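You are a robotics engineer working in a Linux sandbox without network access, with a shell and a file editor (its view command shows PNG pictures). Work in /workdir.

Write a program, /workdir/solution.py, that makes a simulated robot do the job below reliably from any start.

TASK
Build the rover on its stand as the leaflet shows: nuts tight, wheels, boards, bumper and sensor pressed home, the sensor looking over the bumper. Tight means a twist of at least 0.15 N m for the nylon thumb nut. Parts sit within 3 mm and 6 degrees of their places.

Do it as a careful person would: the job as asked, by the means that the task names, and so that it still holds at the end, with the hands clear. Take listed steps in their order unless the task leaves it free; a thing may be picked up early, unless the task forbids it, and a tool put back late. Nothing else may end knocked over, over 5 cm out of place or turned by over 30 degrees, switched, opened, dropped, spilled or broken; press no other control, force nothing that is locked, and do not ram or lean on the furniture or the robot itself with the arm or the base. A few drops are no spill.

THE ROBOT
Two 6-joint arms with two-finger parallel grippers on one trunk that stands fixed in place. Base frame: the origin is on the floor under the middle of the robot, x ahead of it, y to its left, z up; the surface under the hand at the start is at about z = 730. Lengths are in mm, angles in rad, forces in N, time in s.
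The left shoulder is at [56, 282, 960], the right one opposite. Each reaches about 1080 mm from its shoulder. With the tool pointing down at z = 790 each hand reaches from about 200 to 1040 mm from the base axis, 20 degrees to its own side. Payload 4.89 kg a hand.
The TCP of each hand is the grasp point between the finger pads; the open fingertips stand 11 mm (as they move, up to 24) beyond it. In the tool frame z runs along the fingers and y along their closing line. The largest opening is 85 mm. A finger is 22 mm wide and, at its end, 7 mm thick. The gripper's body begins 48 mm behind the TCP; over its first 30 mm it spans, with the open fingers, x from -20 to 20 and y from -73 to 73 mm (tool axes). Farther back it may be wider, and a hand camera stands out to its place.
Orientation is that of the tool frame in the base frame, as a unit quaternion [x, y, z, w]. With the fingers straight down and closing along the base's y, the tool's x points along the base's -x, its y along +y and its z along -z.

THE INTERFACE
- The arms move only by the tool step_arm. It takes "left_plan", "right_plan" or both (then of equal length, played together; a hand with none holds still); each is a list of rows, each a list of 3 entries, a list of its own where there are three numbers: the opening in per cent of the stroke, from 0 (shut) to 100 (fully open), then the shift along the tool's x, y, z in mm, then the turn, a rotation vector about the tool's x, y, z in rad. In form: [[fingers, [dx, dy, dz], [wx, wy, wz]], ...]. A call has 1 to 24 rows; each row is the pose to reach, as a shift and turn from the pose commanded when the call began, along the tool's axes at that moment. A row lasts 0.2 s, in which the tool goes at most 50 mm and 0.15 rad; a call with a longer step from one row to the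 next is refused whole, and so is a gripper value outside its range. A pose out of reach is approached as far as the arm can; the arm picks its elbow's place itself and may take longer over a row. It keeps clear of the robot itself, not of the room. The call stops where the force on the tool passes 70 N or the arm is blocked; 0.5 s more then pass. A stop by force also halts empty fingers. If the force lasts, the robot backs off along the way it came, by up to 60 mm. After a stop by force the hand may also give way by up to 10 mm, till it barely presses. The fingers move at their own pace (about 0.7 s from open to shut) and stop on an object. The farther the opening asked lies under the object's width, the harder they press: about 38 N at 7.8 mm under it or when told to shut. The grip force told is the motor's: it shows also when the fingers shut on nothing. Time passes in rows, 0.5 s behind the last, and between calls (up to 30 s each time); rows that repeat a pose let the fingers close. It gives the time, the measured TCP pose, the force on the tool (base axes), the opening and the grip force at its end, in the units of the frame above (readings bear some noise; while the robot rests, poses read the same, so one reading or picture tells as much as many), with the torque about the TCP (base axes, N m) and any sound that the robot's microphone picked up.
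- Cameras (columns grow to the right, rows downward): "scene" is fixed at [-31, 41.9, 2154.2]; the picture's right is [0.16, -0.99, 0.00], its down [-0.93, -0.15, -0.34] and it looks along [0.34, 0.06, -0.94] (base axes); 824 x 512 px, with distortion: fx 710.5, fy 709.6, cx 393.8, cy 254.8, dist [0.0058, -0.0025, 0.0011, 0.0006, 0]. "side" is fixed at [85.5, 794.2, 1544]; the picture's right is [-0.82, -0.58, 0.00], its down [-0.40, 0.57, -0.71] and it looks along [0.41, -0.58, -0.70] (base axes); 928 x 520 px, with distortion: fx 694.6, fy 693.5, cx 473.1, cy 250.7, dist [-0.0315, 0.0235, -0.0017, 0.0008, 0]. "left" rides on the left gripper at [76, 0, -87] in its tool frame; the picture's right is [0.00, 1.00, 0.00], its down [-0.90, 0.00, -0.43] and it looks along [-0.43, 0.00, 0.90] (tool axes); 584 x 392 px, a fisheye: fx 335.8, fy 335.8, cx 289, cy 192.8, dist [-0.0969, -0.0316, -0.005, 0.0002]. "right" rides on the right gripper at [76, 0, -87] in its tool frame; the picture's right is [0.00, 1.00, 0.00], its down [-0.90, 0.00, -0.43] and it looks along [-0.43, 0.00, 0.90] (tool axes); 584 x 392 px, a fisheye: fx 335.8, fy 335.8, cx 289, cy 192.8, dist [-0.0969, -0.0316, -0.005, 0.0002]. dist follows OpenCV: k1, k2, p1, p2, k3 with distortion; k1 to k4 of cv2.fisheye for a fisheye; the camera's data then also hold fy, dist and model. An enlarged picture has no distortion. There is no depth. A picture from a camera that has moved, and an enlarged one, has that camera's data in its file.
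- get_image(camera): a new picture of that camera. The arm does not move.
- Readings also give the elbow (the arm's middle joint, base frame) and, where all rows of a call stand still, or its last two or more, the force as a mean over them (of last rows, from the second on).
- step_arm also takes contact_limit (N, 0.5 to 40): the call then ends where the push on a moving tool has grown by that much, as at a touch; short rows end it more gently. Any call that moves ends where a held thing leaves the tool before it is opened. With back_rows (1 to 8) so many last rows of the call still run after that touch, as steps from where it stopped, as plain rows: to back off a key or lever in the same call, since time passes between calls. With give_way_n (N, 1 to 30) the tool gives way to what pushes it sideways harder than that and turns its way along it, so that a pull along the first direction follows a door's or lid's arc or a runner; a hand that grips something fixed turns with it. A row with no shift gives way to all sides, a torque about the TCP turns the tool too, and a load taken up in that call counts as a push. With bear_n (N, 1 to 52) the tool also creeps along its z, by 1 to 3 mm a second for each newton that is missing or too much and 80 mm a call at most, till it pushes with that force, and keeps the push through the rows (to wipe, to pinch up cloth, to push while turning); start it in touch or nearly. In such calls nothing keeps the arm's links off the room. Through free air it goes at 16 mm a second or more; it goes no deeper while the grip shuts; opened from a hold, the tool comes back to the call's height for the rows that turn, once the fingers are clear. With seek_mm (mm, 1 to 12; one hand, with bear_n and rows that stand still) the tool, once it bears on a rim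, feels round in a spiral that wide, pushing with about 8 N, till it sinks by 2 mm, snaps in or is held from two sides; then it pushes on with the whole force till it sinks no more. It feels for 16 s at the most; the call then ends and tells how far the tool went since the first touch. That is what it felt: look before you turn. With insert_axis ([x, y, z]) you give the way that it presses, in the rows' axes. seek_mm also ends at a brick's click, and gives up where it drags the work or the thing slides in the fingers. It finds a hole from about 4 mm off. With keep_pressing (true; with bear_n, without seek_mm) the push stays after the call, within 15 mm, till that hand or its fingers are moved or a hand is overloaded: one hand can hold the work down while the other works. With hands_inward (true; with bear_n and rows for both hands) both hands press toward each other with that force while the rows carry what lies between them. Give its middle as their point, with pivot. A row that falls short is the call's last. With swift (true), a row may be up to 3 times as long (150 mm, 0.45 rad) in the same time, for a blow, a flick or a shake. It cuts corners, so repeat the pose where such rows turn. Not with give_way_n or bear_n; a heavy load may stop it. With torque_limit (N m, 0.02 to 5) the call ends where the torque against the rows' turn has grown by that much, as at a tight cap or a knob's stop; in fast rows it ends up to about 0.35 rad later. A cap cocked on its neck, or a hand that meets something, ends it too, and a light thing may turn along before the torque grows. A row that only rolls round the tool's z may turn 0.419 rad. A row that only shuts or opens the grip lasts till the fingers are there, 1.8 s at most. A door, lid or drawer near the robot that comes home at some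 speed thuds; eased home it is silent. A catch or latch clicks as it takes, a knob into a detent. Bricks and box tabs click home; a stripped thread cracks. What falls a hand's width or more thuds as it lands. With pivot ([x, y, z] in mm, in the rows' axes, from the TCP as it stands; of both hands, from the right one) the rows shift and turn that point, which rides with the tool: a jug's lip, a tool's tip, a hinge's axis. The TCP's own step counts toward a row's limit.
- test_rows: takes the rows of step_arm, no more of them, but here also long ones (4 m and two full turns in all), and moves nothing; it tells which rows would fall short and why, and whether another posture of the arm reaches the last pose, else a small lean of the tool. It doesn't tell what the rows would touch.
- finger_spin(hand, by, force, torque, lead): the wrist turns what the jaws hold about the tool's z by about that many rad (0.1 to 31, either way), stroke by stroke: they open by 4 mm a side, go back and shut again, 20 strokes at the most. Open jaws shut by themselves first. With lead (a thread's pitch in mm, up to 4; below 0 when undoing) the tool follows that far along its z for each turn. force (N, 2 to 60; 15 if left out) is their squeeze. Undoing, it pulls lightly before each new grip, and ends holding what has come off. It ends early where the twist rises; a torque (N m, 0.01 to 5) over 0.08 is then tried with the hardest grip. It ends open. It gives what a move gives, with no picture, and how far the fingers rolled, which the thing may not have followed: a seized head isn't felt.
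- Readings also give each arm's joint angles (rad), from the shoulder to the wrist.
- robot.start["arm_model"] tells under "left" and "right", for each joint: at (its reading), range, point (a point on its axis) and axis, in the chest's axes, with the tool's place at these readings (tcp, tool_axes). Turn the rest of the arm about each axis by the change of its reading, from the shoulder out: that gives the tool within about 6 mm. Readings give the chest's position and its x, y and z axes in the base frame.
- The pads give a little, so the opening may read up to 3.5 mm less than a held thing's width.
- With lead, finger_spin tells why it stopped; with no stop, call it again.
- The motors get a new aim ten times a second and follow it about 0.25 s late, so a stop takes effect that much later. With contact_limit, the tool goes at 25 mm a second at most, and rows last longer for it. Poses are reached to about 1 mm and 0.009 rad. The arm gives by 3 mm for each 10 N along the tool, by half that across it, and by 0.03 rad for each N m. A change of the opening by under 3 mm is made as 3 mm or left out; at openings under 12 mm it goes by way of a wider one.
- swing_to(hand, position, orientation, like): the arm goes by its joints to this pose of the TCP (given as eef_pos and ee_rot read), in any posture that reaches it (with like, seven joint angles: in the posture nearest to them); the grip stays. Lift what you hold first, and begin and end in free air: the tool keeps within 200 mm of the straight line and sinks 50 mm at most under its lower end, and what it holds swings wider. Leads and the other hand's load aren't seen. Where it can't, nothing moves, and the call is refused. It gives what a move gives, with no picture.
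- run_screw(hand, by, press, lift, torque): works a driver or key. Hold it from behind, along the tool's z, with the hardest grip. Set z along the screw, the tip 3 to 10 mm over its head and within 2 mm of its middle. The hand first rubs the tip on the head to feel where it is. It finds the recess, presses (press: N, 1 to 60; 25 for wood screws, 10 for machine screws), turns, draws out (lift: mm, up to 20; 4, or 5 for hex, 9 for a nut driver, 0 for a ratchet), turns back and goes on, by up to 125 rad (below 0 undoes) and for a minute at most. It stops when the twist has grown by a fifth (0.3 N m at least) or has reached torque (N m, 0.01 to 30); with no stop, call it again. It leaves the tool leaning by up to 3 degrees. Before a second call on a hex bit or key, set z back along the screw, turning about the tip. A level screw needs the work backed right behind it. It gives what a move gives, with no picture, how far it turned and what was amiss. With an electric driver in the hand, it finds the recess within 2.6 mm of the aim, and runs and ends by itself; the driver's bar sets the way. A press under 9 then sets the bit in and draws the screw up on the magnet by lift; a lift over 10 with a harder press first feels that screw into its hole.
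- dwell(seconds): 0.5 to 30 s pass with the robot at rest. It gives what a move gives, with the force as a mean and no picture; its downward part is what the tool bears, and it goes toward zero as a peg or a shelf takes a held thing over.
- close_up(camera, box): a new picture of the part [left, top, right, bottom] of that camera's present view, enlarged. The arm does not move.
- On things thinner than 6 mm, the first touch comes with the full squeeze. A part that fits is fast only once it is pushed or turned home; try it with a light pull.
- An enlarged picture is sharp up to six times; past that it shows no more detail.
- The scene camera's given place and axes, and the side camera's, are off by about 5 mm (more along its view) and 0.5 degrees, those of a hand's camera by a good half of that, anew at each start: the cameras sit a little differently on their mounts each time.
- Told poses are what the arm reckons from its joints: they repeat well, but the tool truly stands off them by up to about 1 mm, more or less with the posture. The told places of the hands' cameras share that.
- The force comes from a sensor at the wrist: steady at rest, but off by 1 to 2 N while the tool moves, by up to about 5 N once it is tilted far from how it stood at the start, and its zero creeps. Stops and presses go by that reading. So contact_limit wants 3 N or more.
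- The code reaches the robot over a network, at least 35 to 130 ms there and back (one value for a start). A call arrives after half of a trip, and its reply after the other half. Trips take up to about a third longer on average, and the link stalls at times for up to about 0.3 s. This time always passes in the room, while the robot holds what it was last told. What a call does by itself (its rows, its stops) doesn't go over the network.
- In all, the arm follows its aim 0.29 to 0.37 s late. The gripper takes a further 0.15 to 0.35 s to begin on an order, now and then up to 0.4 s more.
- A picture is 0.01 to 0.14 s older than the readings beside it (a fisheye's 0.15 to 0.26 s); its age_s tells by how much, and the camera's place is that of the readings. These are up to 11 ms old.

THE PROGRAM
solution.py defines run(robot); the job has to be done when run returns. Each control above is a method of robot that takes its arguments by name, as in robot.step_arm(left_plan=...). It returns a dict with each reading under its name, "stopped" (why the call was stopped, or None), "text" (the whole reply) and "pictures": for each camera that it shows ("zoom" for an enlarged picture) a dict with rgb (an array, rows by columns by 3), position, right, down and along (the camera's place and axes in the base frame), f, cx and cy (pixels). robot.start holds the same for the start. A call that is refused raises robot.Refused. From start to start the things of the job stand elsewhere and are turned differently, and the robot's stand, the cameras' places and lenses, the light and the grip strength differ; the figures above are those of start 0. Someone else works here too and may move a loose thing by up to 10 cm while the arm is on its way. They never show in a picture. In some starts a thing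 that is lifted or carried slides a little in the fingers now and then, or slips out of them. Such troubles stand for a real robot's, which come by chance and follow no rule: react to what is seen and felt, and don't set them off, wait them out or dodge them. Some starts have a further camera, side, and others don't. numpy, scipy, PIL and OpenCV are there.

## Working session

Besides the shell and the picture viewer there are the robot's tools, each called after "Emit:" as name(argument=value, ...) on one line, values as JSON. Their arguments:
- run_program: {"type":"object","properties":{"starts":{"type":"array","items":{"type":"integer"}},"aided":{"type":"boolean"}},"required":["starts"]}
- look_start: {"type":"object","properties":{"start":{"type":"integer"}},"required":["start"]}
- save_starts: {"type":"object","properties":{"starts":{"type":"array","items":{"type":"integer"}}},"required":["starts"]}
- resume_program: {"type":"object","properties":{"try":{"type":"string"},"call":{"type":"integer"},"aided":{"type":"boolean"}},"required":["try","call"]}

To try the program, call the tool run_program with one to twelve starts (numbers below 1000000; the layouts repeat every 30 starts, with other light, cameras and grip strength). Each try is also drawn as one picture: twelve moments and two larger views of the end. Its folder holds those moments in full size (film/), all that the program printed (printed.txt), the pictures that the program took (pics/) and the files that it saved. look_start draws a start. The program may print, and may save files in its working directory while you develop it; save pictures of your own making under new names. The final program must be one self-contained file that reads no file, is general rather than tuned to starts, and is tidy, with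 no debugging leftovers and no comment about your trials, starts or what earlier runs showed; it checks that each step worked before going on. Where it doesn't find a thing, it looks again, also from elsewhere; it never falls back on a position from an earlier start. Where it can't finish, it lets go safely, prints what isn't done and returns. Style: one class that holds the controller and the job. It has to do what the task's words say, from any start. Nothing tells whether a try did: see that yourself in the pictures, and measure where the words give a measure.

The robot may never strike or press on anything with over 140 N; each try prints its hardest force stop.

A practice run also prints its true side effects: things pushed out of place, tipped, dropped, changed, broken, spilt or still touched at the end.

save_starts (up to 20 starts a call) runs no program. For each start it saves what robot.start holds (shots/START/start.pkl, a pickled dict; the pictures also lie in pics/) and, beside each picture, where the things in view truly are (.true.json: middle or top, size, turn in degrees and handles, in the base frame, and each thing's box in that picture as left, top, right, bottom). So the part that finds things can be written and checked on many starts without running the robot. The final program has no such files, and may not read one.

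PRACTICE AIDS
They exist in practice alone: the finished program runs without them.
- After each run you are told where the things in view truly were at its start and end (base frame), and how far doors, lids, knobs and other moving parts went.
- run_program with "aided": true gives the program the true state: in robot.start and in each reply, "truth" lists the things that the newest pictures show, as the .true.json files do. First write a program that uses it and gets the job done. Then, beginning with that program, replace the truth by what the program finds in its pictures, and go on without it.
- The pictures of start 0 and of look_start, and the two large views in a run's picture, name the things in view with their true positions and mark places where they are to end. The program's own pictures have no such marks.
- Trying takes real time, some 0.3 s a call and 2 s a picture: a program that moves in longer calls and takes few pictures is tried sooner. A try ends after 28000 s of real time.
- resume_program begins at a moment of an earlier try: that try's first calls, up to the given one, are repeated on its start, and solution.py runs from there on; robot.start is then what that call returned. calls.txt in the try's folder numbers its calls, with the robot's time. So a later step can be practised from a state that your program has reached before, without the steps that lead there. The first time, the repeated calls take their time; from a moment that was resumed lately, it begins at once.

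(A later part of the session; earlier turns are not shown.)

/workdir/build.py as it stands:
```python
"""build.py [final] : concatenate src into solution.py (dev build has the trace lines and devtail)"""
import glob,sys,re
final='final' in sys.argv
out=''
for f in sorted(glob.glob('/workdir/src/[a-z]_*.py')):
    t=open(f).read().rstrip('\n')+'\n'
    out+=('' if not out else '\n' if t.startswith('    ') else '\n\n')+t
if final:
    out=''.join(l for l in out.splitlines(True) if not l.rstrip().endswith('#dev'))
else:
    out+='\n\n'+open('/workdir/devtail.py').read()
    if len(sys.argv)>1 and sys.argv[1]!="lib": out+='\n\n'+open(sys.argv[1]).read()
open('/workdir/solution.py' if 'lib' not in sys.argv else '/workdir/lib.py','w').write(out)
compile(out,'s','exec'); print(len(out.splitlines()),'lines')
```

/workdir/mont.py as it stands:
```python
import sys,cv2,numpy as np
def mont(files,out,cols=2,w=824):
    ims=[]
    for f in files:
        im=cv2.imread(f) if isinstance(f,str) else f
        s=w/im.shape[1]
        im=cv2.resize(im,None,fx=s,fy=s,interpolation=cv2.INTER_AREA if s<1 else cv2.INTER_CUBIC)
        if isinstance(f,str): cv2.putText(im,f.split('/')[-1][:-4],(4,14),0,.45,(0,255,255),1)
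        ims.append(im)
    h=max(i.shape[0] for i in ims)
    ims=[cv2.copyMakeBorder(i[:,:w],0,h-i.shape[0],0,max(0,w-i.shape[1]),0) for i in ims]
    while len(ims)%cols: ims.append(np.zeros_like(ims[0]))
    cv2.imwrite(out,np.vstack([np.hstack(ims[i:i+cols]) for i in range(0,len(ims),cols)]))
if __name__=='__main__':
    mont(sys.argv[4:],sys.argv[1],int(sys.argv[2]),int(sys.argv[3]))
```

Emit:
run_program(starts=[28,29,30,31])

```text
start 28: the program ran to its end; ended at 1646 s after 762 calls; force stops 0; side effects: none; picture: runs/025_start28/film.png
truly, at the start (base frame, mm): battery pack middle [574.0, -19.0, 751.0], turned -172.0 degrees; gear motor middle [670.0, 413.0, 757.0], turned 36.0 degrees; gear motor middle [877.0, 444.0, 756.0], turned -146.0 degrees; gear motor middle [530.0, 346.0, 754.0], turned -115.0 degrees; gear motor middle [898.0, 373.0, 746.0], turned -103.0 degrees; top deck middle [758.0, 290.0, 749.0], turned -92.0 degrees; head servo middle [708.0, 185.0, 758.0], turned 162.0 degrees; rover wheel middle [623.0, -140.0, 751.0], turned -90.0 degrees; rover wheel middle [623.0, -232.0, 751.0], turned -90.0 degrees; rover wheel middle [715.0, -140.0, 751.0], turned -90.0 degrees; rover wheel middle [715.0, -232.0, 751.0], turned -90.0 degrees; nylon thumb nut middle [534.0, 435.0, 741.0], turned -4.0 degrees; nylon thumb nut middle [544.0, 240.0, 748.0], turned -127.0 degrees; drive controller middle [803.0, -67.0, 748.0], turned 70.0 degrees; motor driver board middle [892.0, -222.0, 741.0], turned -52.0 degrees; remote receiver middle [819.0, -167.0, 750.0], turned -5.0 degrees
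truly, at the end (base frame, mm): battery pack middle [741.0, 84.0, 784.0], turned 90.0 degrees; gear motor middle [698.0, 31.0, 785.0], turned 1.0 degrees; gear motor middle [698.0, 136.0, 785.0], turned 0.0 degrees; gear motor middle [784.0, 137.0, 785.0], turned -179.0 degrees; gear motor middle [784.0, 31.0, 785.0], turned -180.0 degrees; top deck middle [741.0, 84.0, 805.0], turned -90.0 degrees; head servo middle [618.0, 396.0, 758.0], turned 161.0 degrees; rover wheel middle [677.0, 152.0, 785.0], turned -179.0 degrees; rover wheel middle [804.0, 154.0, 785.0], turned -179.0 degrees; rover wheel middle [678.0, 14.0, 785.0], turned -179.0 degrees; rover wheel middle [806.0, 15.0, 785.0], turned -180.0 degrees; nylon thumb nut middle [535.0, 435.0, 740.0], turned -1.0 degrees; nylon thumb nut middle [669.0, 83.0, 807.0], turned 114.0 degrees; drive controller middle [803.0, -67.0, 748.0], turned 70.0 degrees; motor driver board middle [892.0, -222.0, 741.0], turned -52.0 degrees; remote receiver middle [819.0, -167.0, 750.0], turned -5.0 degrees
Trouble: the wheel slipped out of the fingers
Trouble: the wheel slipped out of the fingers
Trouble: the right camera can't be brought over [534. 435. 741.]
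Trouble: the right camera can't be brought over [534. 435. 741.]
Trouble: the right camera can't be brought over [534. 435. 741.]
Trouble: the right camera can't be brought over [534. 435. 741.]
Trouble: the right camera can't be brought over [534. 435. 741.]
Trouble: the right camera can't be brought over [534. 435. 741.]
Trouble: the right camera can't be brought over [534. 435. 741.]
Trouble: the right camera can't be brought over [534. 435. 741.]
Trouble: the right camera can't be brought over [534. 435. 741.]
Trouble: the right camera can't be brought over [534. 435. 741.]
Trouble: the right camera can't be brought over [534. 435. 741.]
Trouble: the right camera can't be brought over [534. 435. 741.]
Trouble: the right camera can't be brought over [534. 435. 741.]
Trouble: the right camera can't be brought over [534. 435. 741.]
Trouble: the right camera can't be brought over [534. 435. 741.]
Stopped: too much has gone wrong
Not done: nut, controller, receiver, motor driver, servo, sensor, bumper

start 29: the program ran to its end; ended at 1844 s after 875 calls; force stops 0; side effects: none; picture: runs/025_start29/film.png
truly, at the start (base frame, mm): battery pack middle [513.0, -124.0, 751.0], turned 114.0 degrees; gear motor middle [687.0, 476.0, 754.0], turned 20.0 degrees; gear motor middle [648.0, 405.0, 757.0], turned -18.0 degrees; gear motor middle [398.0, 441.0, 757.0], turned -68.0 degrees; gear motor middle [556.0, 417.0, 757.0], turned -27.0 degrees; top deck middle [558.0, 290.0, 749.0], turned -92.0 degrees; head servo middle [349.0, -2.0, 758.0], turned -149.0 degrees; rover wheel middle [412.0, -66.0, 751.0], turned -78.0 degrees; rover wheel middle [388.0, -242.0, 751.0], turned -58.0 degrees; rover wheel middle [603.0, -42.0, 751.0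], turned 97.0 degrees; rover wheel middle [494.0, -229.0, 751.0], turned 92.0 degrees; nylon thumb nut middle [387.0, 376.0, 748.0], turned -64.0 degrees; nylon thumb nut middle [573.0, 202.0, 748.0], turned 150.0 degrees; drive controller middle [576.0, -217.0, 748.0], turned -47.0 degrees; motor driver board middle [649.0, -230.0, 752.0], turned -68.0 degrees; remote receiver middle [705.0, -217.0, 739.0], turned 174.0 degrees
truly, at the end (base frame, mm): battery pack middle [541.0, 86.0, 784.0], turned -92.0 degrees; gear motor middle [586.0, 137.0, 785.0], turned 178.0 degrees; gear motor middle [497.0, 34.0, 785.0], turned -1.0 degrees; gear motor middle [582.0, 32.0, 785.0], turned 178.0 degrees; gear motor middle [500.0, 139.0, 785.0], turned -2.0 degrees; top deck middle [542.0, 86.0, 805.0], turned -92.0 degrees; head servo middle [349.0, -2.0, 758.0], turned -149.0 degrees; rover wheel middle [480.0, 157.0, 785.0], turned -2.0 degrees; rover wheel middle [607.0, 153.0, 785.0], turned 178.0 degrees; rover wheel middle [475.0, 18.0, 785.0], turned 178.0 degrees; rover wheel middle [603.0, 14.0, 785.0], turned 178.0 degrees; nylon thumb nut middle [469.0, 88.0, 807.0], turned -97.0 degrees; nylon thumb nut middle [613.0, 83.0, 807.0], turned -145.0 degrees; drive controller middle [546.0, 79.0, 806.0], turned -92.0 degrees; motor driver board middle [649.0, -230.0, 752.0], turned -68.0 degrees; remote receiver middle [705.0, -217.0, 739.0], turned 174.0 degrees
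Trouble: the battery isn't where it was
Trouble: the battery has been moved
Trouble: the arm doesn't reach the motor
Trouble: injected drop of the controller
Stopped: the controller is nowhere to be seen
Not done: controller, receiver, motor driver, servo, sensor, bumper

start 30: the program ran to its end; ended at 2365 s after 1086 calls; force stops 0; side effects: none; picture: runs/025_start30/film.png
truly, at the start (base frame, mm): battery pack middle [489.0, -57.0, 751.0], turned -86.0 degrees; gear motor middle [435.0, 454.0, 757.0], turned -87.0 degrees; gear motor middle [633.0, 395.0, 757.0], turned 94.0 degrees; gear motor middle [512.0, 405.0, 757.0], turned 136.0 degrees; gear motor middle [650.0, 520.0, 741.0], turned -171.0 degrees; top deck middle [608.0, 290.0, 749.0], turned -92.0 degrees; head servo middle [621.0, 197.0, 758.0], turned 40.0 degrees; rover wheel middle [449.0, -120.0, 751.0], turned 2.0 degrees; rover wheel middle [474.0, -232.0, 751.0], turned -90.0 degrees; rover wheel middle [566.0, -140.0, 751.0], turned -90.0 degrees; rover wheel middle [552.0, -214.0, 751.0], turned -84.0 degrees; nylon thumb nut middle [732.0, 428.0, 737.0], turned 147.0 degrees; nylon thumb nut middle [384.0, 81.0, 739.0], turned 109.0 degrees; drive controller middle [682.0, -236.0, 748.0], turned -19.0 degrees; motor driver board middle [685.0, -31.0, 752.0], turned 26.0 degrees; remote receiver middle [702.0, -137.0, 750.0], turned -1.0 degrees
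truly, at the end (base frame, mm): battery pack middle [588.0, 87.0, 784.0], turned 85.0 degrees; gear motor middle [540.0, 39.0, 785.0], turned -5.0 degrees; gear motor middle [550.0, 144.0, 785.0], turned -5.0 degrees; gear motor middle [626.0, 31.0, 785.0], turned 175.0 degrees; gear motor middle [636.0, 136.0, 785.0], turned 175.0 degrees; top deck middle [588.0, 88.0, 805.0], turned -95.0 degrees; head servo middle [553.0, 3.0, 747.0], turned 132.0 degrees; rover wheel middle [530.0, 162.0, 785.0], turned 175.0 degrees; rover wheel middle [658.0, 151.0, 785.0], turned 175.0 degrees; rover wheel middle [518.0, 24.0, 785.0], turned -5.0 degrees; rover wheel middle [645.0, 13.0, 785.0], turned -5.0 degrees; nylon thumb nut middle [660.0, 81.0, 807.0], turned -138.0 degrees; nylon thumb nut middle [516.0, 94.0, 807.0], turned 69.0 degrees; drive controller middle [592.0, 88.0, 806.0], turned -95.0 degrees; motor driver board middle [635.0, 114.0, 811.0], turned -96.0 degrees; remote receiver middle [632.0, 53.0, 809.0], turned -95.0 degrees
Trouble: the controller slipped out of the fingers
Trouble: injected drop of the controller
Trouble: the controller slipped out of the fingers
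Trouble: injected drop of the receiver
Trouble: injected drop of the motor driver
Trouble: injected drop of the servo
Trouble: there is no way to hold the servo
Trouble: there is no way to hold the servo
Trouble: there is no way to hold the servo
Trouble: there is no way to hold the servo
Trouble: there is no way to hold the servo
Trouble: there is no way to hold the servo
Trouble: there is no way to hold the servo
Trouble: there is no way to hold the servo
Trouble: there is no way to hold the servo
Trouble: there is no way to hold the servo
Trouble: there is no way to hold the servo
Trouble: there is no way to hold the servo
Trouble: there is no way to hold the servo
Trouble: there is no way to hold the servo
Stopped: too much has gone wrong
Not done: servo, sensor, bumper

start 31: the program ran to its end; ended at 3130 s after 1417 calls; force stops 0; side effects: none; picture: runs/025_start31/film.png
truly, at the start (base frame, mm): battery pack middle [609.0, -205.0, 751.0], turned -106.0 degrees; gear motor middle [508.0, 305.0, 757.0], turned 60.0 degrees; gear motor middle [637.0, 326.0, 757.0], turned 153.0 degrees; gear motor middle [510.0, 175.0, 757.0], turned 73.0 degrees; gear motor middle [429.0, 292.0, 754.0], turned 171.0 degrees; top deck middle [659.0, 140.0, 749.0], turned -92.0 degrees; head servo middle [519.0, 95.0, 758.0], turned 53.0 degrees; rover wheel middle [730.0, -223.0, 751.0], turned -5.0 degrees; rover wheel middle [523.0, -382.0, 751.0], turned -90.0 degrees; rover wheel middle [482.0, -207.0, 751.0], turned 81.0 degrees; rover wheel middle [632.0, -366.0, 751.0], turned 106.0 degrees; nylon thumb nut middle [455.0, 168.0, 748.0], turned -124.0 degrees; nylon thumb nut middle [628.0, 46.0, 748.0], turned -175.0 degrees; drive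 controller middle [803.0, -388.0, 737.0], turned -169.0 degrees; motor driver board middle [710.0, -404.0, 752.0], turned -98.0 degrees; remote receiver middle [603.0, -294.0, 750.0], turned 25.0 degrees
truly, at the end (base frame, mm): battery pack middle [637.0, -67.0, 788.0], turned -97.0 degrees; gear motor middle [673.0, -125.0, 790.0], turned 173.0 degrees; gear motor middle [601.0, -10.0, 788.0], turned -7.0 degrees; gear motor middle [686.0, -20.0, 786.0], turned 173.0 degrees; gear motor middle [588.0, -114.0, 792.0], turned -7.0 degrees; top deck middle [637.0, -66.0, 809.0], turned -97.0 degrees; head servo middle [598.0, -61.0, 822.0], turned -97.0 degrees; rover wheel middle [709.0, -6.0, 785.0], turned -15.0 degrees; rover wheel middle [565.0, -128.0, 793.0], turned -3.0 degrees; rover wheel middle [582.0, 9.0, 788.0], turned 167.0 degrees; rover wheel middle [692.0, -144.0, 791.0], turned 177.0 degrees; nylon thumb nut middle [709.0, -75.0, 809.0], turned 99.0 degrees; nylon thumb nut middle [566.0, -58.0, 812.0], turned -88.0 degrees; drive controller middle [641.0, -66.0, 810.0], turned -97.0 degrees; motor driver board middle [686.0, -41.0, 813.0], turned -97.0 degrees; remote receiver middle [680.0, -102.0, 813.0], turned -97.0 degrees
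Trouble: injected drop of the receiver
Trouble: the receiver doesn't go in
Trouble: injected drop of the motor driver
Trouble: what looked like the motor driver is something else
Trouble: the servo has been moved
Trouble: injected drop of the sensor
Trouble: the rover isn't where it was
Trouble: injected drop of the bumper
Trouble: the fingers didn't close on the bumper
Trouble: the fingers didn't close on the bumper
Trouble: what looked like the bumper is something else
Trouble: the fingers didn't close on the bumper
Trouble: the rover isn't where it was
Trouble: there is no way to hold the bumper
Trouble: there is no way to hold the bumper
Trouble: there is no way to hold the bumper
Trouble: there is no way to hold the bumper
Trouble: there is no way to hold the bumper
Trouble: there is no way to hold the bumper
Trouble: there is no way to hold the bumper
Trouble: there is no way to hold the bumper
Trouble: there is no way to hold the bumper
Stopped: too much has gone wrong
Not done: bumper
```

```bash
cd /workdir; grep -v CHECKPOINT runs/025_start29/trace.txt | tail -22 | cut -c1-220; echo; grep -v CHECKPOINT runs/025_start29/trace.txt | grep -B6 -A3 "doesn't reach" | cut -c1-220; ls runs/025_start29/views | tail -45 | tr '\n' ' '
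```

```text
[701 1570] rover 0.88 [-0.13 -0.19  0.05 -0.01 -0.   -0.28]
[701 1570] nut [0.72 0.77 0.78 0.58 0.28] [ 0.13  0.21  0.25  1.04 10.19]
[714 1616] rover 0.88 [-0.56 -0.08 -0.13 -0.01 -0.   -0.18]
[714 1616] nut [0.76 0.76 0.76 0.26 0.3 ] [-0.75 -0.72 -0.68  8.1   9.41]
[718 1631] STOP stopped in row 16 (left hand): the torque grew by the amount asked; the commanded pose is now the measured one [ 0.26 24.53]
[719 1633] twist 0.82 0.07 22.40 34.40 [1.1, -0.7, -0.1]
[720 1634] twist 0.86 0.09 22.40 34.70 [1.0, -0.4, -0.5]
[721 1635] twist 0.90 0.11 22.40 34.50 [0.5, -0.6, -1.0]
[722 1636] twist 0.94 0.11 22.40 34.90 [0.5, 0.3, -0.7]
[723 1638] twist 0.98 0.12 22.40 34.40 [1.1, 0.1, -0.7]
[724 1639] twist 1.02 0.13 22.40 35.10 [0.5, 0.3, -0.2]
[725 1640] twist 1.06 0.18 22.40 34.70 [0.0, 2.4, 0.0]
[726 1642] twist 1.10 0.18 22.40 35.00 [0.7, -0.4, -0.6]
[727 1643] twist 1.14 0.21 22.40 35.30 [0.6, 2.2, -0.4]
[728 1644] twist 1.18 0.22 22.40 34.20 [0.7, 3.1, 0.0]
[731 1648] rover 0.87 [ 0.47 -0.61  0.05 -0.01 -0.   -1.1 ]
[731 1648] nut [0.82 0.82 0.8  0.28 0.29] [-1.03 -1.01 -0.94  8.14  9.17]
[736 1659] PLAN controller right cost 0.44 w 32.00 rooms 4.00 4.00 spot [544.83  85.6  799.75] z [ 0.18 -0.19 -0.97] [-0.01 -0.26 -0.97] tip [1.32 0.   4.13]
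[739 1665] hover controller 0.86 0.97 [ 0.14 -0.49 -0.    0.    0.    0.06]
[741 1670] gripped 32.10 32.00 34.80 [0.2, 0.9, 0.6]
[745 1678] INJECTED controller [544.79  85.39 834.91] from rover [-4.   -0.   61.05]
[745 1678] TROUBLE injected drop of the controller 

[209 469] pressed 8  0.10 [-1.   1.   8.3]
[214 475] rover 0.68 [0.12 0.21 0.03 0.   0.   0.06]
[214 475] check motor [0.95 0.9  0.9 ] [-0.08  0.18 -0.01 -0.    0.01 -0.08]
[219 495] PLAN motor right cost 4.08 w 64.00 rooms 4.00 4.00 shift [ 383.65 -152.    752.27] z [ 0.46  0.19 -0.87] [-0.87  0.   -0.5 ] tip [ 0.   -0.26  9.05]
[220 506] STOP None [30.74 17.33]
[222 507] hover motor 0.79 0.94 [-0.19 -0.85 -0.    0.   -0.    0.06]
[223 509] TROUBLE the arm doesn't reach the motor 
[229 524] PLAN motor right cost 4.70 w 22.00 rooms 4.00 4.00 shift [ 400.   -152.    741.27] z [-0.1   0.24 -0.97] [-0.   -0.26 -0.97] tip [2.97 0.   4.57]
[233 539] hover motor 0.78 0.94 [ 0.42 -0.16  0.   -0.   -0.    0.05]
[235 544] gripped 22.00 22.00 34.90 [-0.4, 0.0, 0.2]
0781.pkl 0784.pkl 0785.pkl 0789.pkl 0790.pkl 0793.pkl 0794.pkl 0797.pkl 0798.pkl 0801.pkl 0802.pkl 0805.pkl 0806.pkl 0809.pkl 0810.pkl 0814.pkl 0815.pkl 0818.pkl 0819.pkl 0822.pkl 0823.pkl 0827.pkl 0828.pkl 0831.pkl 0832.pkl 0835.pkl 0836.pkl 0840.pkl 0841.pkl 0844.pkl 0845.pkl 0848.pkl 0849.pkl 0852.pkl 0853.pkl 0856.pkl 0857.pkl 0860.pkl 0861.pkl 0865.pkl 0866.pkl 0869.pkl 0870.pkl 0873.pkl 0874.pkl 
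```

View /workdir/runs/025_start31/film.png

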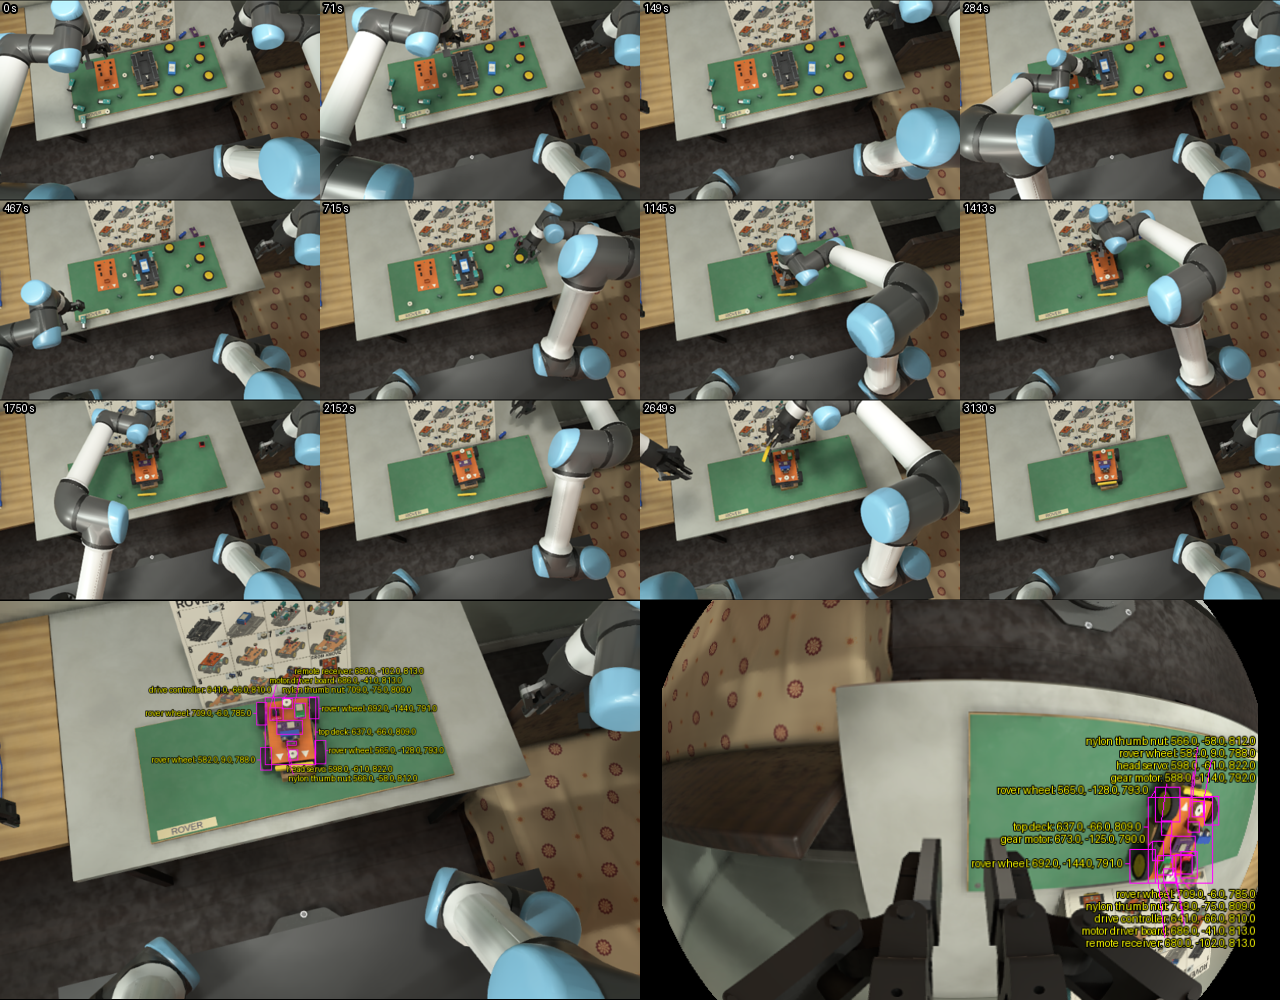

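```bash
cd /workdir; grep -v CHECKPOINT runs/025_start31/trace.txt | awk -F'[[ ]' '$2>=840' | grep -v "twist\|\] nut \|\] off \|hover\|gripped" | cut -c1-200 | tail -125
```

```text
[841 1889] STOP None [5.4  0.35]
[843 1890] PLAN motor driver right cost 0.51 w 30.00 rooms 4.00 4.00 spot [682.04 -42.55 802.17] z [ 0.26 -0.04 -0.97] [ 0.26 -0.   -0.97] tip [1.32 0.   4.13]
[852 1908] INJECTED motor driver [681.46 -41.96 843.45] from rover [-46.09 -16.64  67.21]
[852 1908] TROUBLE injected drop of the motor driver 
[859 1921] found motor driver 0.59 [678.8  -63.34 805.65] up [ 0.19 -0.07  0.98]
[868 1936] reconsider motor driver [0.42 0.18 0.26 0.26 0.28 0.25 0.38 0.36 0.4 ] [ 53. -53. -17. -19. -11. -23.  30.  22.  39.] [-1.93  1.6   5.41  3.36  4.23  0.53] tilt 6.33
[868 1936] TROUBLE what looked like the motor driver is something else 
[874 1947] found motor driver 0.63 [678.34 -63.   808.33] up [ 0.05 -0.06  1.  ]
[883 1960] reconsider motor driver [0.64 0.24 0.35 0.58 0.36 0.36 0.44 0.36 0.53] [168. -29.  21. 132.  26.  26.  62.  29.  98.] [-2.35  0.44  6.06  1.47  3.71  0.92] tilt 4.15
[883 1960] PLAN motor driver left cost 2.51 w 18.00 rooms 4.00 4.00 shift [600.   136.   741.27] z [-0.05 -0.05 -1.  ] [-0. -0. -1.] tip [ 2.   0.  11.8]
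[890 1978] weight [ 0.1 -0.1  1.3]
[894 1983] load 0.89 0 2 [-0.38  0.49  0.01  0.   -0.01  0.01]
[908 2005] reconsider motor driver [0.63 0.27 0.43 0.63 0.61 0.62 0.63 0.35 0.27] [173. -47.  69. 173. 160. 161. 172.  24. -17.] [-0.1   0.41  0.14  0.39 -0.44 -0.04] tilt 0.05
[908 2005] PLAN motor driver left cost 0.46 w 30.00 rooms 4.00 4.00 spot [682.04 -42.55 802.17] z [ 0.23 -0.12 -0.97] [ 0.26 -0.   -0.97] tip [1.32 0.   4.13]
[918 2024] load 0.91 0 2 [-0.57  0.65 -0.05 -0.05  0.01  0.39]
[918 2024] rover 0.69 [ 1.17  3.42 -0.81 -0.01  0.01  0.1 ]
[921 2028] load 0.89 0 2 [ 0.    0.45  0.01 -0.05  0.01  0.22]
[921 2028] rover 0.67 [ 1.36 -0.51 -0.08 -0.01 -0.01  0.77]
[923 2032] in 7.48 [-0.35 -0.38 -7.48 -0.03  0.26  0.09] [-1.2  0.4  1. ]
[924 2034] sought 7 5.58 [ 0.25 -0.28 -5.58  0.06  0.48  0.22] [-0.8  0.5  6. ]
[925 2036] sought 7 2.88 [ 0.65 -0.48 -2.88  0.07  0.26  0.22] [-0.5  0.6  2.9]
[926 2039] pressed 18 snap 3.60 [-3.9  3.2 17.7]
[932 2049] gone servo 0.33
[932 2049] TROUBLE the servo has been moved 
[940 2060] found servo 0.66 [518.17  95.83 758.62] up [-0.  0.  1.]
[949 2074] reconsider servo [0.67 0.35 0.56 0.55 0.67 0.67] [134. -12.  93.  92. 134. 133.] [-0.21  0.19  0.    0.    0.    0.02] tilt 0.00
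[949 2074] PLAN servo left cost 0.30 w 12.00 rooms 4.00 4.00 spot [599.44 -69.89 801.5 ] z [-0.  0. -1.] [-0. -0. -1.] tip [-0.   0.  15.5]
[960 2101] load 0.71 0 2 [-0.69  0.14 -0.04 -0.01 -0.02  0.02]
[960 2101] rover 0.68 [-0.91 -0.48 -0.28 -0.02  0.02 -0.33]
[963 2105] load 0.72 0 2 [-0.26  0.85 -0.01 -0.04 -0.03  0.25]
[963 2105] rover 0.66 [ 0.03  0.46  0.19 -0.02  0.01  0.03]
[965 2111] in 1.81 [-0.07 -0.19 -1.81  0.15  0.1   0.23] [0.4 0.1 0.8]
[966 2113] pressed 8  0.20 [-1.1  1.4  6.7]
[971 2118] rover 0.62 [-0.41 -0.43 -0.27 -0.02  0.02 -0.43]
[971 2118] check servo [0.73 0.89 0.89] [-0.24 -0.76  2.29 -2.87  0.53 -0.21]
[975 2125] rover 0.69 [ 0.12  0.06  2.57 -0.05 -0.    0.4 ]
[975 2125] check servo [0.74 0.86 0.86] [-0.04  0.2  -1.41 -2.78 -0.14 -0.4 ]
[985 2146] reconsider sensor [0.65 0.33 0.33 0.65 0.65] [164.  13. -10. 164. 164.] [ 0.5   0.23 -0.    0.   -0.    0.04] tilt 0.00
[985 2146] PLAN sensor right cost 0.20 w 20.50 rooms 4.00 4.00 spot [598.36 -69.98 831.34] z [-0.13  0.23 -0.97] [-0.   -0.26 -0.97] tip [0.25 2.68 9.  ]
[997 2174] INJECTED sensor [598.09 -69.97 874.29] from rover [-4.97 55.65 94.01]
[997 2174] TROUBLE injected drop of the sensor 
[1009 2191] found sensor 0.73 [ 614.99 -149.91  752.27] up [-1. -0. -0.]
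[1018 2206] reconsider sensor [0.69 0.16 0.14 0.15 0.09 0.07 0.69 0.69 0.4 ] [ 97. -43. -74. -51. -79. -87.  97.  97.  25.] [-0.02 -0.11 -0.    0.    0.   -0.17] tilt 90.00
[1018 2206] PLAN sensor right cost 4.87 w 46.00 rooms 2.00 4.00 spot [598.36 -69.98 831.34] z [ 0.12  0.86 -0.5 ] [-0.5  -0.   -0.86] tip [-0.36  0.   24.42]
[1030 2236] load 0.96 0 2 [ 0.64 -0.04  0.2   0.01 -0.09 -0.07]
[1030 2236] rover 0.29 [-1.52  6.15  0.45  0.    0.01  1.54]
[1030 2236] TROUBLE the rover isn't where it was 
[1036 2246] load 0.95 0 2 [ 0.31  0.2   0.23 -0.   -0.08  0.03]
[1047 2266] rover 0.84 [ 0.3  -0.3   0.16 -0.02  0.04 -0.1 ]
[1056 2279] reconsider sensor [0.54 0.23 0.2  0.13 0.55 0.22 0.54 0.22 0.24] [113. -36. -44. -68. 114. -39. 111. -53. -28.] [ 0.48  1.   -1.16  0.14 -0.09  0.  ] tilt 0.17
[1056 2279] PLAN sensor right cost 0.04 w 20.50 rooms 4.00 4.00 spot [592.03 -61.63 831.52] z [-0.  0. -1.] [-0. -0. -1.] tip [ 0.25 -0.    6.  ]
[1065 2298] load 0.91 1 2 [ 0.19 -0.03 -1.   -0.37 -0.2   0.29]
[1065 2298] rover 0.71 [ 0.25  0.82  0.01 -0.02  0.03 -0.15]
[1065 2298] host 0.76 [-0.17  0.34  0.   -0.04  0.   -0.02]
[1068 2302] load 0.96 0 2 [ 0.09  0.35 -0.01 -0.05 -0.    0.16]
[1068 2302] rover 0.74 [-0.27  0.1   0.   -0.01  0.02 -0.04]
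[1068 2302] host 0.79 [ 0.04  0.22  0.   -0.03  0.01 -0.  ]
[1070 2307] in 2.71 [-0.18  0.16 -2.71  0.27  0.18 -0.06] [ 0.6 -0.6  1.4]
[1071 2309] pressed 18 snap 1.70 [ 0.   0.2 16.5]
[1077 2320] PLAN bumper right cost 3.60 w 10.20 rooms 2.00 2.00 spot [535.19 -54.24 787.15] z [-0.  0. -1.] [-0.01 -0.   -1.  ] tip [  0.  -22.   18.8]
[1087 2341] INJECTED bumper [535.43 -53.98 826.59] from rover [104.08  -1.05  48.92]
[1087 2341] TROUBLE injected drop of the bumper 
[1094 2354] found bumper 0.82 [504.31 -46.13 746.37] up [1. 0. 0.]
[1105 2374] reconsider bumper [0.85 0.1  0.78 0.85 0.21 0.13 0.15 0.85 0.8 ] [ 307. -123.  269.  307.  -44.  -71.  -81.  307.  275.] [-0.05 -0.48  0.    0.   -0.    0.01] tilt 90.00
[1105 2374] PLAN bumper left cost 13.78 w 12.00 rooms 4.00 1 pass [ 600.    0. 1020.] z [ 0.09 -0.49 -0.87] [ 0.56 -0.58 -0.59] tip [ 1.05 26.01 15.3 ]
[1118 2410] load 0.95 0 2 [ 1.01  0.13  0.08 -0.01 -0.    0.14]
[1122 2417] offered 0.97 [-1.04 -0.2  -0.4   0.01  0.09 -0.04]
[1127 2427] TROUBLE the fingers didn't close on the bumper 
[1136 2446] load 0.92 0 2 [-0.38  0.75 -0.14  0.02 -0.   -0.26]
[1152 2484] reconsider bumper [0.72 0.08 0.66 0.51 0.72 0.47 0.48 0.56 0.32] [ 280. -209.  259.   30.  280.   61.   91.   26.   11.] [ 0.84  0.72 -0.37  0.13 -0.04  0.01] tilt 90.00
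[1152 2484] PLAN bumper right cost 13.78 w 12.00 rooms 4.00 1 pass [ 600.    0. 1020.] z [ 0.   -0.5  -0.87] [-0.21  0.63 -0.75] tip [ -1.05 -26.01  15.3 ]
[1161 2512] load 0.91 0 2 [ 0.17 -0.84 -0.18 -0.02  0.04  0.08]
[1166 2522] offered 0.94 [-0.06 -0.21  1.54  0.04 -0.04 -0.14]
[1171 2532] TROUBLE the fingers didn't close on the bumper 
[1178 2546] load 0.97 0 2 [ 0.18  0.47 -0.07  0.02 -0.01 -0.19]
[1192 2573] reconsider bumper [0.07 0.05 0.07 0.11 0.23 0.23 0.3  0.25 0.13] [-183. -264. -180. -143.  -76.  -45.   -2.  -32. -125.] [   1.6    17.95  -16.13   30.69  -67.59 -132.15] tilt 29.93
[1192 2573] TROUBLE what looked like the bumper is something else 
[1198 2582] found bumper 0.75 [ 642.88 -267.53  756.12] up [-0.99  0.1   0.06]
[1207 2600] reconsider bumper [0.72 0.14 0.72 0.1  0.68 0.22 0.3  0.13 0.14] [ 276. -107.  277. -141.  249.  -51.    0. -115. -107.] [  1.88  -0.17 -10.42   0.01 173.95   6.61] tilt 89.00
[1207 2600] PLAN bumper right cost 13.78 w 12.00 rooms 4.00 1 pass [ 600.    0. 1020.] z [-0.5   0.01 -0.87] [-0.21  0.63 -0.75] tip [ -1.05 -26.01  15.3 ]
[1216 2623] load 0.90 1 2 [ 0.58 -0.72 -1.32 -0.    0.52 -0.02]
[1221 2633] offered 0.97 [ 0.17 -0.09  0.7  -0.2  -0.33 -0.34]
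[1226 2643] TROUBLE the fingers didn't close on the bumper 
[1233 2657] load 0.97 0 2 [-0.32  0.32 -0.02  0.02 -0.01 -0.18]
[1247 2684] reconsider bumper [0.07 0.05 0.08 0.11 0.61 0.23 0.24 0.25 0.13] [-171. -249. -168. -137.  203.  -71.  -39.  -33. -134.] [   6.63   -0.26  -15.08    2.6  -144.9    -5.82] tilt 90.00
[1247 2684] PLAN bumper right cost 13.78 w 12.00 rooms 4.00 1 pass [ 600.    0. 1020.] z [-0.5  -0.01 -0.87] [-0.21  0.63 -0.75] tip [ -1.05 -26.01  15.3 ]
[1256 2706] load 0.90 0 2 [ 0.26 -0.56 -0.2  -0.02  0.04  0.07]
[1261 2716] offered 0.98 [ 0.05 -0.41  1.35  0.07 -0.09 -0.18]
[1272 2737] load 0.90 0 2 [ 0.4   1.01 -0.04 -0.   -0.03 -0.11]
[1272 2737] rover 0.83 [ 0.13 -0.63  0.18 -0.02  0.01 -0.  ]
[1272 2737] host 0.47 [-0.34  0.1   0.   -0.08 -0.01  0.15]
[1275 2740] load 0.90 0 2 [ 0.17  0.09 -0.   -0.01 -0.01 -0.05]
[1275 2740] rover 0.86 [-0.14  0.2   0.49 -0.01  0.01  0.14]
[1275 2740] host 0.47 [-0.1  -0.14  0.01 -0.06 -0.07 -0.14]
[1277 2744] in 10.70 [ -0.17   0.36 -10.7   -0.07  -0.01   0.03] [ 0.7 -0.2  0.4]
[1278 2746] sought 7 10.00 [ -0.47   0.06 -10.     0.25  -0.03   0.03] [-1.  -1.1  6.4]
[1279 2748] sought 7 4.40 [ 0.13 -0.04 -4.4   0.5   0.04  0.03] [-0.7  1.3  6.2]
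[1280 2751] pressed 3  -0.00 [0.  0.8 2.9]
[1285 2756] rover 0.61 [-1.19  0.62 -0.94 -0.01 -0.01 -0.23]
[1285 2756] host 0.17 [-0.15  0.3   0.   -0.07 -0.   -0.03]
[1285 2756] check bumper [0.12 0.33 0.49] [ 2.97 -4.93 11.24 -4.88  4.24 -3.03]
[1290 2764] rover 0.33 [-0.37  0.27  1.6  -0.03  0.02 -0.07]
[1290 2764] TROUBLE the rover isn't where it was 
[1299 2777] rover 0.86 [ 0.21 -0.54  0.18 -0.02  0.02 -0.18]
[1308 2789] reconsider bumper [0.74 0.42 0.74 0.61 0.18 0.31 0.39 0.17 0.24] [249.  68. 249. 181. -38.   4.  57. -40. -32.] [   2.91    1.93   -9.16   -8.33  -18.96 -176.59] tilt 2.71
[1317 2814] reconsider bumper [0.74 0.47 0.73 0.59 0.29 0.54 0.6  0.33 0.34] [246. 112. 245. 144.  -3. 148. 186.  12.  23.] [ 0.03  0.04 -0.43  0.07  0.02 -0.01] tilt 2.66
[1317 2814] TROUBLE there is no way to hold the bumper 
[1329 2855] reconsider bumper [0.74 0.46 0.74 0.59 0.3  0.5  0.48 0.34 0.34] [247.  93. 247. 147.   2.  99. 102.  28.  14.] [  -0.06   -0.11    0.14   -4.97   -6.67 -179.81] tilt 2.63
[1329 2855] TROUBLE there is no way to hold the bumper 
[1341 2897] reconsider bumper [0.73 0.46 0.74 0.58 0.49 0.31 0.46 0.35 0.49] [245. 109. 249. 142. 108.   5.  91.  33.  85.] [   0.07    0.12   -0.18   -5.04   -6.62 -179.82] tilt 2.67
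[1341 2897] TROUBLE there is no way to hold the bumper 
[1353 2940] reconsider bumper [0.73 0.47 0.73 0.59 0.3  0.56 0.56 0.35 0.33] [244. 111. 243. 142.  -3. 165. 165.  34.  12.] [-0.04 -0.14 -0.18  0.06 -0.08  0.01] tilt 2.56
[1353 2940] TROUBLE there is no way to hold the bumper 
[1365 2969] reconsider bumper [0.71 0.39 0.71 0.54 0.45 0.32 0.4  0.33 0.46] [232.  46. 230. 134.  86.  11.  55.  19.  73.] [ 0.15  0.17  0.54 -0.12  0.23 -0.  ] tilt 2.80
[1365 2969] TROUBLE there is no way to hold the bumper 
[1377 2997] reconsider bumper [0.78 0.47 0.78 0.59 0.29 0.17 0.59 0.35 0.23] [273. 113. 272. 143.  -6. -47. 182.  34. -26.] [-0.03 -0.32 -0.44 -0.21 -0.56 -0.04] tilt 2.67
[1377 2997] TROUBLE there is no way to hold the bumper 
[1389 3027] reconsider bumper [0.74 0.46 0.74 0.58 0.49 0.32 0.48 0.36 0.33] [247.  91. 248. 138.  95.  13.  91.  37.  12.] [  -0.1     0.18   -0.21   -4.49   -6.93 -179.75] tilt 2.62
[1389 3027] TROUBLE there is no way to hold the bumper 
[1401 3067] reconsider bumper [0.73 0.45 0.73 0.59 0.57 0.31 0.55 0.33 0.34] [243.  98. 244. 143. 169.   5. 157.  12.  27.] [ -0.     0.26   0.43   5.05   6.38 179.81] tilt 2.56
[1401 3067] TROUBLE there is no way to hold the bumper 
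[1413 3106] reconsider bumper [0.74 0.44 0.74 0.59 0.53 0.3  0.48 0.36 0.32] [248.  77. 249. 144. 150.  -0.  88.  36.   9.] [ -0.04  -0.19   0.06   5.09   6.56 179.81] tilt 2.73
[1413 3106] TROUBLE there is no way to hold the bumper 
```

```bash
cd /workdir; grep -v CHECKPOINT runs/025_start31/trace.txt | awk -F'[[ ]' '$2>=690 && $2<=922' | grep -v "twist\|\] nut " | cut -c1-200; grep -v CHECKPOINT runs/025_start31/trace.txt | awk -F'[[ ]' '$2>=1120 && $2<=1130 || $2>=1165 && $2<=1172|| $2>=1220 && $2<=1228 || $2>=1260 && $2<=1270' | cut -c1-200
```

```text
[691 1571] load 0.90 0 2 [-0.6   0.09 -0.17  0.02 -0.15 -0.03]
[691 1571] rover 0.92 [ 0.03  0.03  0.02 -0.01 -0.04  0.01]
[691 1571] off [  0.73   0.58 -28.2   -0.22   0.03   0.02]
[694 1574] load 0.87 0 2 [ 0.1   0.39 -0.11  0.01 -0.05 -0.05]
[694 1574] rover 0.90 [-0.26  0.03 -0.11 -0.01 -0.03 -0.06]
[694 1574] off [  0.15  -0.25 -14.19  -0.28   0.03  -0.08]
[696 1579] in 6.89 [ 0.35  0.05 -6.89  0.2  -0.14 -0.1 ] [ 0.2 -0.2 -0.5]
[697 1581] sought 7 1.19 [-0.45 -0.65 -1.19 -0.04 -0.06 -0.09] [-1.3 -1.   7.2]
[698 1583] pressed 18  0.30 [-3.9 -1.5 17.6]
[699 1586] pressed 23 snap 0.90 [-5.8 -1.6 21.9]
[705 1596] PLAN receiver right cost 0.52 w 24.00 rooms 4.00 4.00 spot [685.53 -96.28 799.13] z [-0.  0. -1.] [-0.  0. -1.] tip [0.  0.  2.9]
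[708 1603] hover receiver 0.20 0.75 [ 0.24 -0.53  0.    0.    0.   -0.01]
[710 1608] gripped 24.00 24.00 37.50 [-0.2, 1.1, 0.5]
[714 1618] INJECTED receiver [685.43 -96.56 836.58] from rover [-33.4   66.36  62.76]
[714 1618] TROUBLE injected drop of the receiver 
[720 1624] found receiver 0.46 [ 594.93 -163.31  750.27] up [ 0.  0. -1.]
[729 1643] reconsider receiver [0.54 0.22 0.31 0.13 0.11 0.14 0.54 0.56 0.57] [ 80. -30.   3. -57. -60. -54.  82.  86.  90.] [-1.88  2.92 -1.54 -0.47 -0.88 -0.18] tilt 179.00
[729 1643] PLAN receiver right cost 11.03 w 24.00 rooms 4.00 1 pass [ 600.    0. 1020.] z [-0.23  0.43 -0.87] [-0.58  0.79 -0.22] tip [10.03  0.   11.68]
[732 1656] hover receiver 0.59 0.97 [ 0.11 -0.9   0.04  0.47  0.88  0.47]
[734 1661] gripped 24.00 24.00 37.80 [0.2, 2.2, -1.2]
[740 1673] load 0.92 1 2 [-0.86 -0.51  0.42  0.02  1.05 -0.18]
[744 1679] offered 0.96 [ 0.58  0.6   0.69 -0.08 -0.11 -0.03]
[746 1684] gripped 24.00 24.00 37.70 [0.7, -0.6, -1.2]
[753 1698] load 0.70 14 28 [ 0.17  1.26  0.93 -0.04 -4.04 -0.05]
[753 1698] rover 0.59 [ 0.31 -2.08  0.27  0.   -0.   -0.62]
[753 1698] off [  1.99  -4.31 -26.45  -0.04   4.12  -0.78]
[756 1702] load 0.77 1 2 [ 0.81  0.12  0.26 -0.16  3.66  0.1 ]
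[756 1702] rover 0.72 [-1.37 -0.09  0.12  0.    0.   -1.87]
[756 1702] off [ -3.19  -1.09 -13.7   -0.04  -3.48  -1.4 ]
[758 1706] in 13.30 [ -0.59  -0.69 -13.3   -0.35  -0.33  -0.31] [-0.1  0.3  0.2]
[759 1708] sought 7 13.30 [ -0.59  -0.19 -13.3   -0.22  -0.11  -0.21] [ 1.2 -0.1  5.7]
[760 1710] sought 7 13.30 [ -0.59  -0.19 -13.3   -0.22  -0.11  -0.21] [ 1.2 -0.2  5.5]
[761 1718] STOP stopped in row 8 (left hand): it sank and bears again, or is held from two sides; the commanded pose is now th [8.37 2.08]
[761 1718] sought 12 5.79 [ 3.11 -0.59 -5.8  -0.16 -0.13  1.87] [ 0.3 -0.5  1.2]
[764 1721] load 0.79 0 2 [-0.12 -0.17 -0.13 -0.02 -0.06  0.06]
[764 1721] rover 0.85 [-0.2   0.46  0.79  0.   -0.   -1.06]
[764 1721] off [ -1.17  -0.21 -18.9   -0.05  -0.06  -0.88]
[767 1724] load 0.78 0 2 [ 0.15 -0.28 -0.11 -0.02 -0.06 -0.01]
[767 1724] rover 0.91 [-0.09 -0.05  0.81 -0.01 -0.01 -0.03]
[767 1724] off [ -0.01  -0.21 -12.91   0.03   0.44  -0.35]
[769 1728] in 10.91 [  0.29   0.09 -10.91   0.3   -0.27   0.19] [-0.5  0.9  0.3]
[770 1730] sought 7 10.71 [  0.29   0.09 -10.71   0.3   -0.39   0.19] [-0.9  3.   8.4]
[771 1732] sought 7 5.51 [ 0.59 -0.11 -5.51  0.3  -0.27  0.19] [-0.6  0.3  0. ]
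[772 1750] sought 12 3.81 [ 0.99 -0.41 -3.81  0.27 -0.03 -0.15] [ 0.2 -0.2  8.5]
[775 1752] load 0.79 0 2 [-0.23  0.4  -0.15 -0.   -0.06 -0.07]
[775 1752] rover 0.93 [-0.69 -0.74  0.62 -0.01 -0.01  0.99]
[775 1752] off [ -0.46  -0.4  -15.47   0.12  -0.1    0.79]
[778 1755] load 0.81 0 2 [ 0.43  0.16 -0.07 -0.01 -0.05 -0.08]
[778 1755] rover 0.94 [-0.12  0.2   0.21 -0.01 -0.    0.16]
[778 1755] off [  0.73  -0.66 -13.53  -0.32   0.1    0.35]
[780 1759] in 10.43 [ -0.37  -0.06 -10.43   0.08  -0.03  -0.06] [-0.2  0.6  0.4]
[781 1762] sought 7 10.33 [ -0.47   0.34 -10.33  -0.04  -0.14  -0.04] [-0.5  2.8  6.9]
[782 1764] sought 7 10.13 [ -0.37   0.34 -10.13   0.09  -0.15   0.06] [-1.4  1.8  8.1]
[783 1767] STOP stopped in row 8 (left hand): it sank and bears again, or is held from two sides; the commanded pose is now th [6.24 0.58]
[783 1767] sought 12 3.93 [ 0.33  0.24 -3.93  0.18 -0.03  0.63] [0.  0.1 2.9]
[784 1768] TROUBLE the receiver doesn't go in 
[791 1778] load 0.75 0 2 [-1.77 -0.38 -0.07 -0.02  0.02  0.18]
[807 1808] reconsider receiver [0.54 0.23 0.35 0.54 0.16 0.54 0.55 0.54 0.53] [128. -37.  27. 128. -49. 128. 129. 127. 122.] [ 0.6   1.08 -0.05 -0.27  0.    0.48] tilt 0.00
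[807 1808] PLAN receiver right cost 0.60 w 24.00 rooms 4.00 4.00 spot [ 681.96 -100.51  801.98] z [-0.    0.26 -0.97] [ 0.26 -0.02 -0.97] tip [1.32 0.   4.13]
[810 1817] hover receiver 0.54 0.87 [-0.04 -0.29 -0.    0.    0.   -0.05]
[812 1822] gripped 24.00 24.00 37.70 [0.1, 0.9, 0.2]
[817 1831] load 0.83 0 2 [-0.   -0.19  0.   -0.06  0.    0.62]
[817 1831] rover 0.73 [ 0.65 -1.29  0.13 -0.03  0.01  0.39]
[817 1831] off [  0.92  -0.14 -27.85  -0.24  -0.23   0.83]
[820 1834] load 0.84 0 2 [ 0.42 -0.43  0.02 -0.05  0.    0.31]
[820 1834] rover 0.72 [ 0.01 -0.48 -0.16 -0.02  0.01  0.19]
[820 1834] off [  0.37  -0.03 -14.29  -0.31   0.24   0.85]
[822 1838] in 8.89 [ 0.37  0.07 -8.89  0.16  0.11 -0.13] [-0.5 -0.3  0.2]
[823 1840] sought 7 8.39 [-0.13 -0.03 -8.39  0.15  0.45 -0.02] [-2.3 -0.5  7.9]
[824 1842] sought 7 8.20 [-0.63  0.07 -8.19  0.15  0.45 -0.02] [-2.1 -0.7  6. ]
[825 1858] STOP stopped in row 8 (right hand): it sank and bears again, or is held from two sides; the commanded pose is now t [4.86 3.82]
[825 1858] sought 12 3.70 [-2.23  0.97 -3.69  1.09  0.08 -3.71] [0.3 1.3 1.4]
[828 1861] load 0.86 0 2 [-0.3   0.35 -0.02 -0.05  0.    0.47]
[828 1861] rover 0.78 [-1.81 -4.07  0.52 -0.01  0.01  2.82]
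[828 1861] off [ -0.46  -2.07 -19.27  -0.05  -0.1    3.36]
[831 1864] load 0.88 0 2 [ 0.03 -0.06 -0.03 -0.04 -0.01  0.28]
[831 1864] rover 0.77 [ 0.72 -0.36 -0.29 -0.01  0.01  0.54]
[831 1864] off [  0.89   0.37 -13.28  -0.09  -0.11   0.82]
[833 1868] in 8.68 [-0.51 -0.23 -8.68  0.03  0.35 -0.09] [ 0.4 -0.1 -0.5]
[834 1870] sought 7 8.29 [-0.61 -0.13 -8.28 -0.13  0.69  0.23] [ 2.2 -0.7  6.9]
[835 1873] sought 7 8.19 [-0.61 -0.13 -8.18 -0.25  0.69  0.22] [2.9 1.8 7.1]
[836 1877] STOP stopped in row 8 (right hand): it sank and bears again, or is held from two sides; the commanded pose is now t [5.7  1.35]
[836 1877] sought 12 3.49 [-1.51 -3.23 -3.48  0.87  0.02  0.6 ] [-0.4 -0.4  2. ]
[837 1880] pressed 18 snap 2.60 [-2.7 -1.8 18. ]
[841 1889] STOP None [5.4  0.35]
[843 1890] PLAN motor driver right cost 0.51 w 30.00 rooms 4.00 4.00 spot [682.04 -42.55 802.17] z [ 0.26 -0.04 -0.97] [ 0.26 -0.   -0.97] tip [1.32 0.   4.13]
[846 1895] hover motor driver 0.78 0.95 [ 0.27 -0.2  -0.    0.    0.    0.46]
[848 1900] gripped 29.90 30.00 37.90 [0.2, 0.2, 1.1]
[852 1908] INJECTED motor driver [681.46 -41.96 843.45] from rover [-46.09 -16.64  67.21]
[852 1908] TROUBLE injected drop of the motor driver 
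[859 1921] found motor driver 0.59 [678.8  -63.34 805.65] up [ 0.19 -0.07  0.98]
[868 1936] reconsider motor driver [0.42 0.18 0.26 0.26 0.28 0.25 0.38 0.36 0.4 ] [ 53. -53. -17. -19. -11. -23.  30.  22.  39.] [-1.93  1.6   5.41  3.36  4.23  0.53] tilt 6.33
[868 1936] TROUBLE what looked like the motor driver is something else 
[874 1947] found motor driver 0.63 [678.34 -63.   808.33] up [ 0.05 -0.06  1.  ]
[883 1960] reconsider motor driver [0.64 0.24 0.35 0.58 0.36 0.36 0.44 0.36 0.53] [168. -29.  21. 132.  26.  26.  62.  29.  98.] [-2.35  0.44  6.06  1.47  3.71  0.92] tilt 4.15
[883 1960] PLAN motor driver left cost 2.51 w 18.00 rooms 4.00 4.00 shift [600.   136.   741.27] z [-0.05 -0.05 -1.  ] [-0. -0. -1.] tip [ 2.   0.  11.8]
[886 1970] hover motor driver 0.60 0.82 [ 0.05  0.11  0.01  0.13 -0.03 -0.04]
[888 1975] gripped 18.00 18.00 38.00 [0.8, 0.8, -0.3]
[890 1978] weight [ 0.1 -0.1  1.3]
[894 1983] load 0.89 0 2 [-0.38  0.49  0.01  0.   -0.01  0.01]
[908 2005] reconsider motor driver [0.63 0.27 0.43 0.63 0.61 0.62 0.63 0.35 0.27] [173. -47.  69. 173. 160. 161. 172.  24. -17.] [-0.1   0.41  0.14  0.39 -0.44 -0.04] tilt 0.05
[908 2005] PLAN motor driver left cost 0.46 w 30.00 rooms 4.00 4.00 spot [682.04 -42.55 802.17] z [ 0.23 -0.12 -0.97] [ 0.26 -0.   -0.97] tip [1.32 0.   4.13]
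[911 2013] hover motor driver 0.65 0.90 [ 0.16 -0.03 -0.77 -0.01 -0.05  0.01]
[913 2018] gripped 29.90 30.00 38.00 [0.7, 0.4, -0.4]
[918 2024] load 0.91 0 2 [-0.57  0.65 -0.05 -0.05  0.01  0.39]
[918 2024] rover 0.69 [ 1.17  3.42 -0.81 -0.01  0.01  0.1 ]
[918 2024] off [ -0.12   2.71 -28.91  -0.06  -0.08   0.26]
[921 2028] load 0.89 0 2 [ 0.    0.45  0.01 -0.05  0.01  0.22]
[921 2028] rover 0.67 [ 1.36 -0.51 -0.08 -0.01 -0.01  0.77]
[921 2028] off [  0.75   0.42 -13.68  -0.18  -0.1    1.23]
[1122 2417] offered 0.97 [-1.04 -0.2  -0.4   0.01  0.09 -0.04]
[1124 2422] gripped 0.00 10.20 27.70 [1.7, 1.0, 0.2]
[1127 2427] TROUBLE the fingers didn't close on the bumper 
[1166 2522] offered 0.94 [-0.06 -0.21  1.54  0.04 -0.04 -0.14]
[1168 2527] gripped 0.00 10.20 27.60 [2.4, 3.6, -1.6]
[1171 2532] TROUBLE the fingers didn't close on the bumper 
[1221 2633] offered 0.97 [ 0.17 -0.09  0.7  -0.2  -0.33 -0.34]
[1223 2638] gripped 0.00 10.20 30.50 [2.6, 3.5, -1.7]
[1226 2643] TROUBLE the fingers didn't close on the bumper 
[1261 2716] offered 0.98 [ 0.05 -0.41  1.35  0.07 -0.09 -0.18]
[1263 2721] gripped 9.90 10.20 37.80 [2.5, 1.3, -2.0]
```

```bash
cd /workdir; python3 build.py lib; python3 sv.py 025_start31 744,753,756,764,767,817 3 584
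```

```text
2281 lines
```

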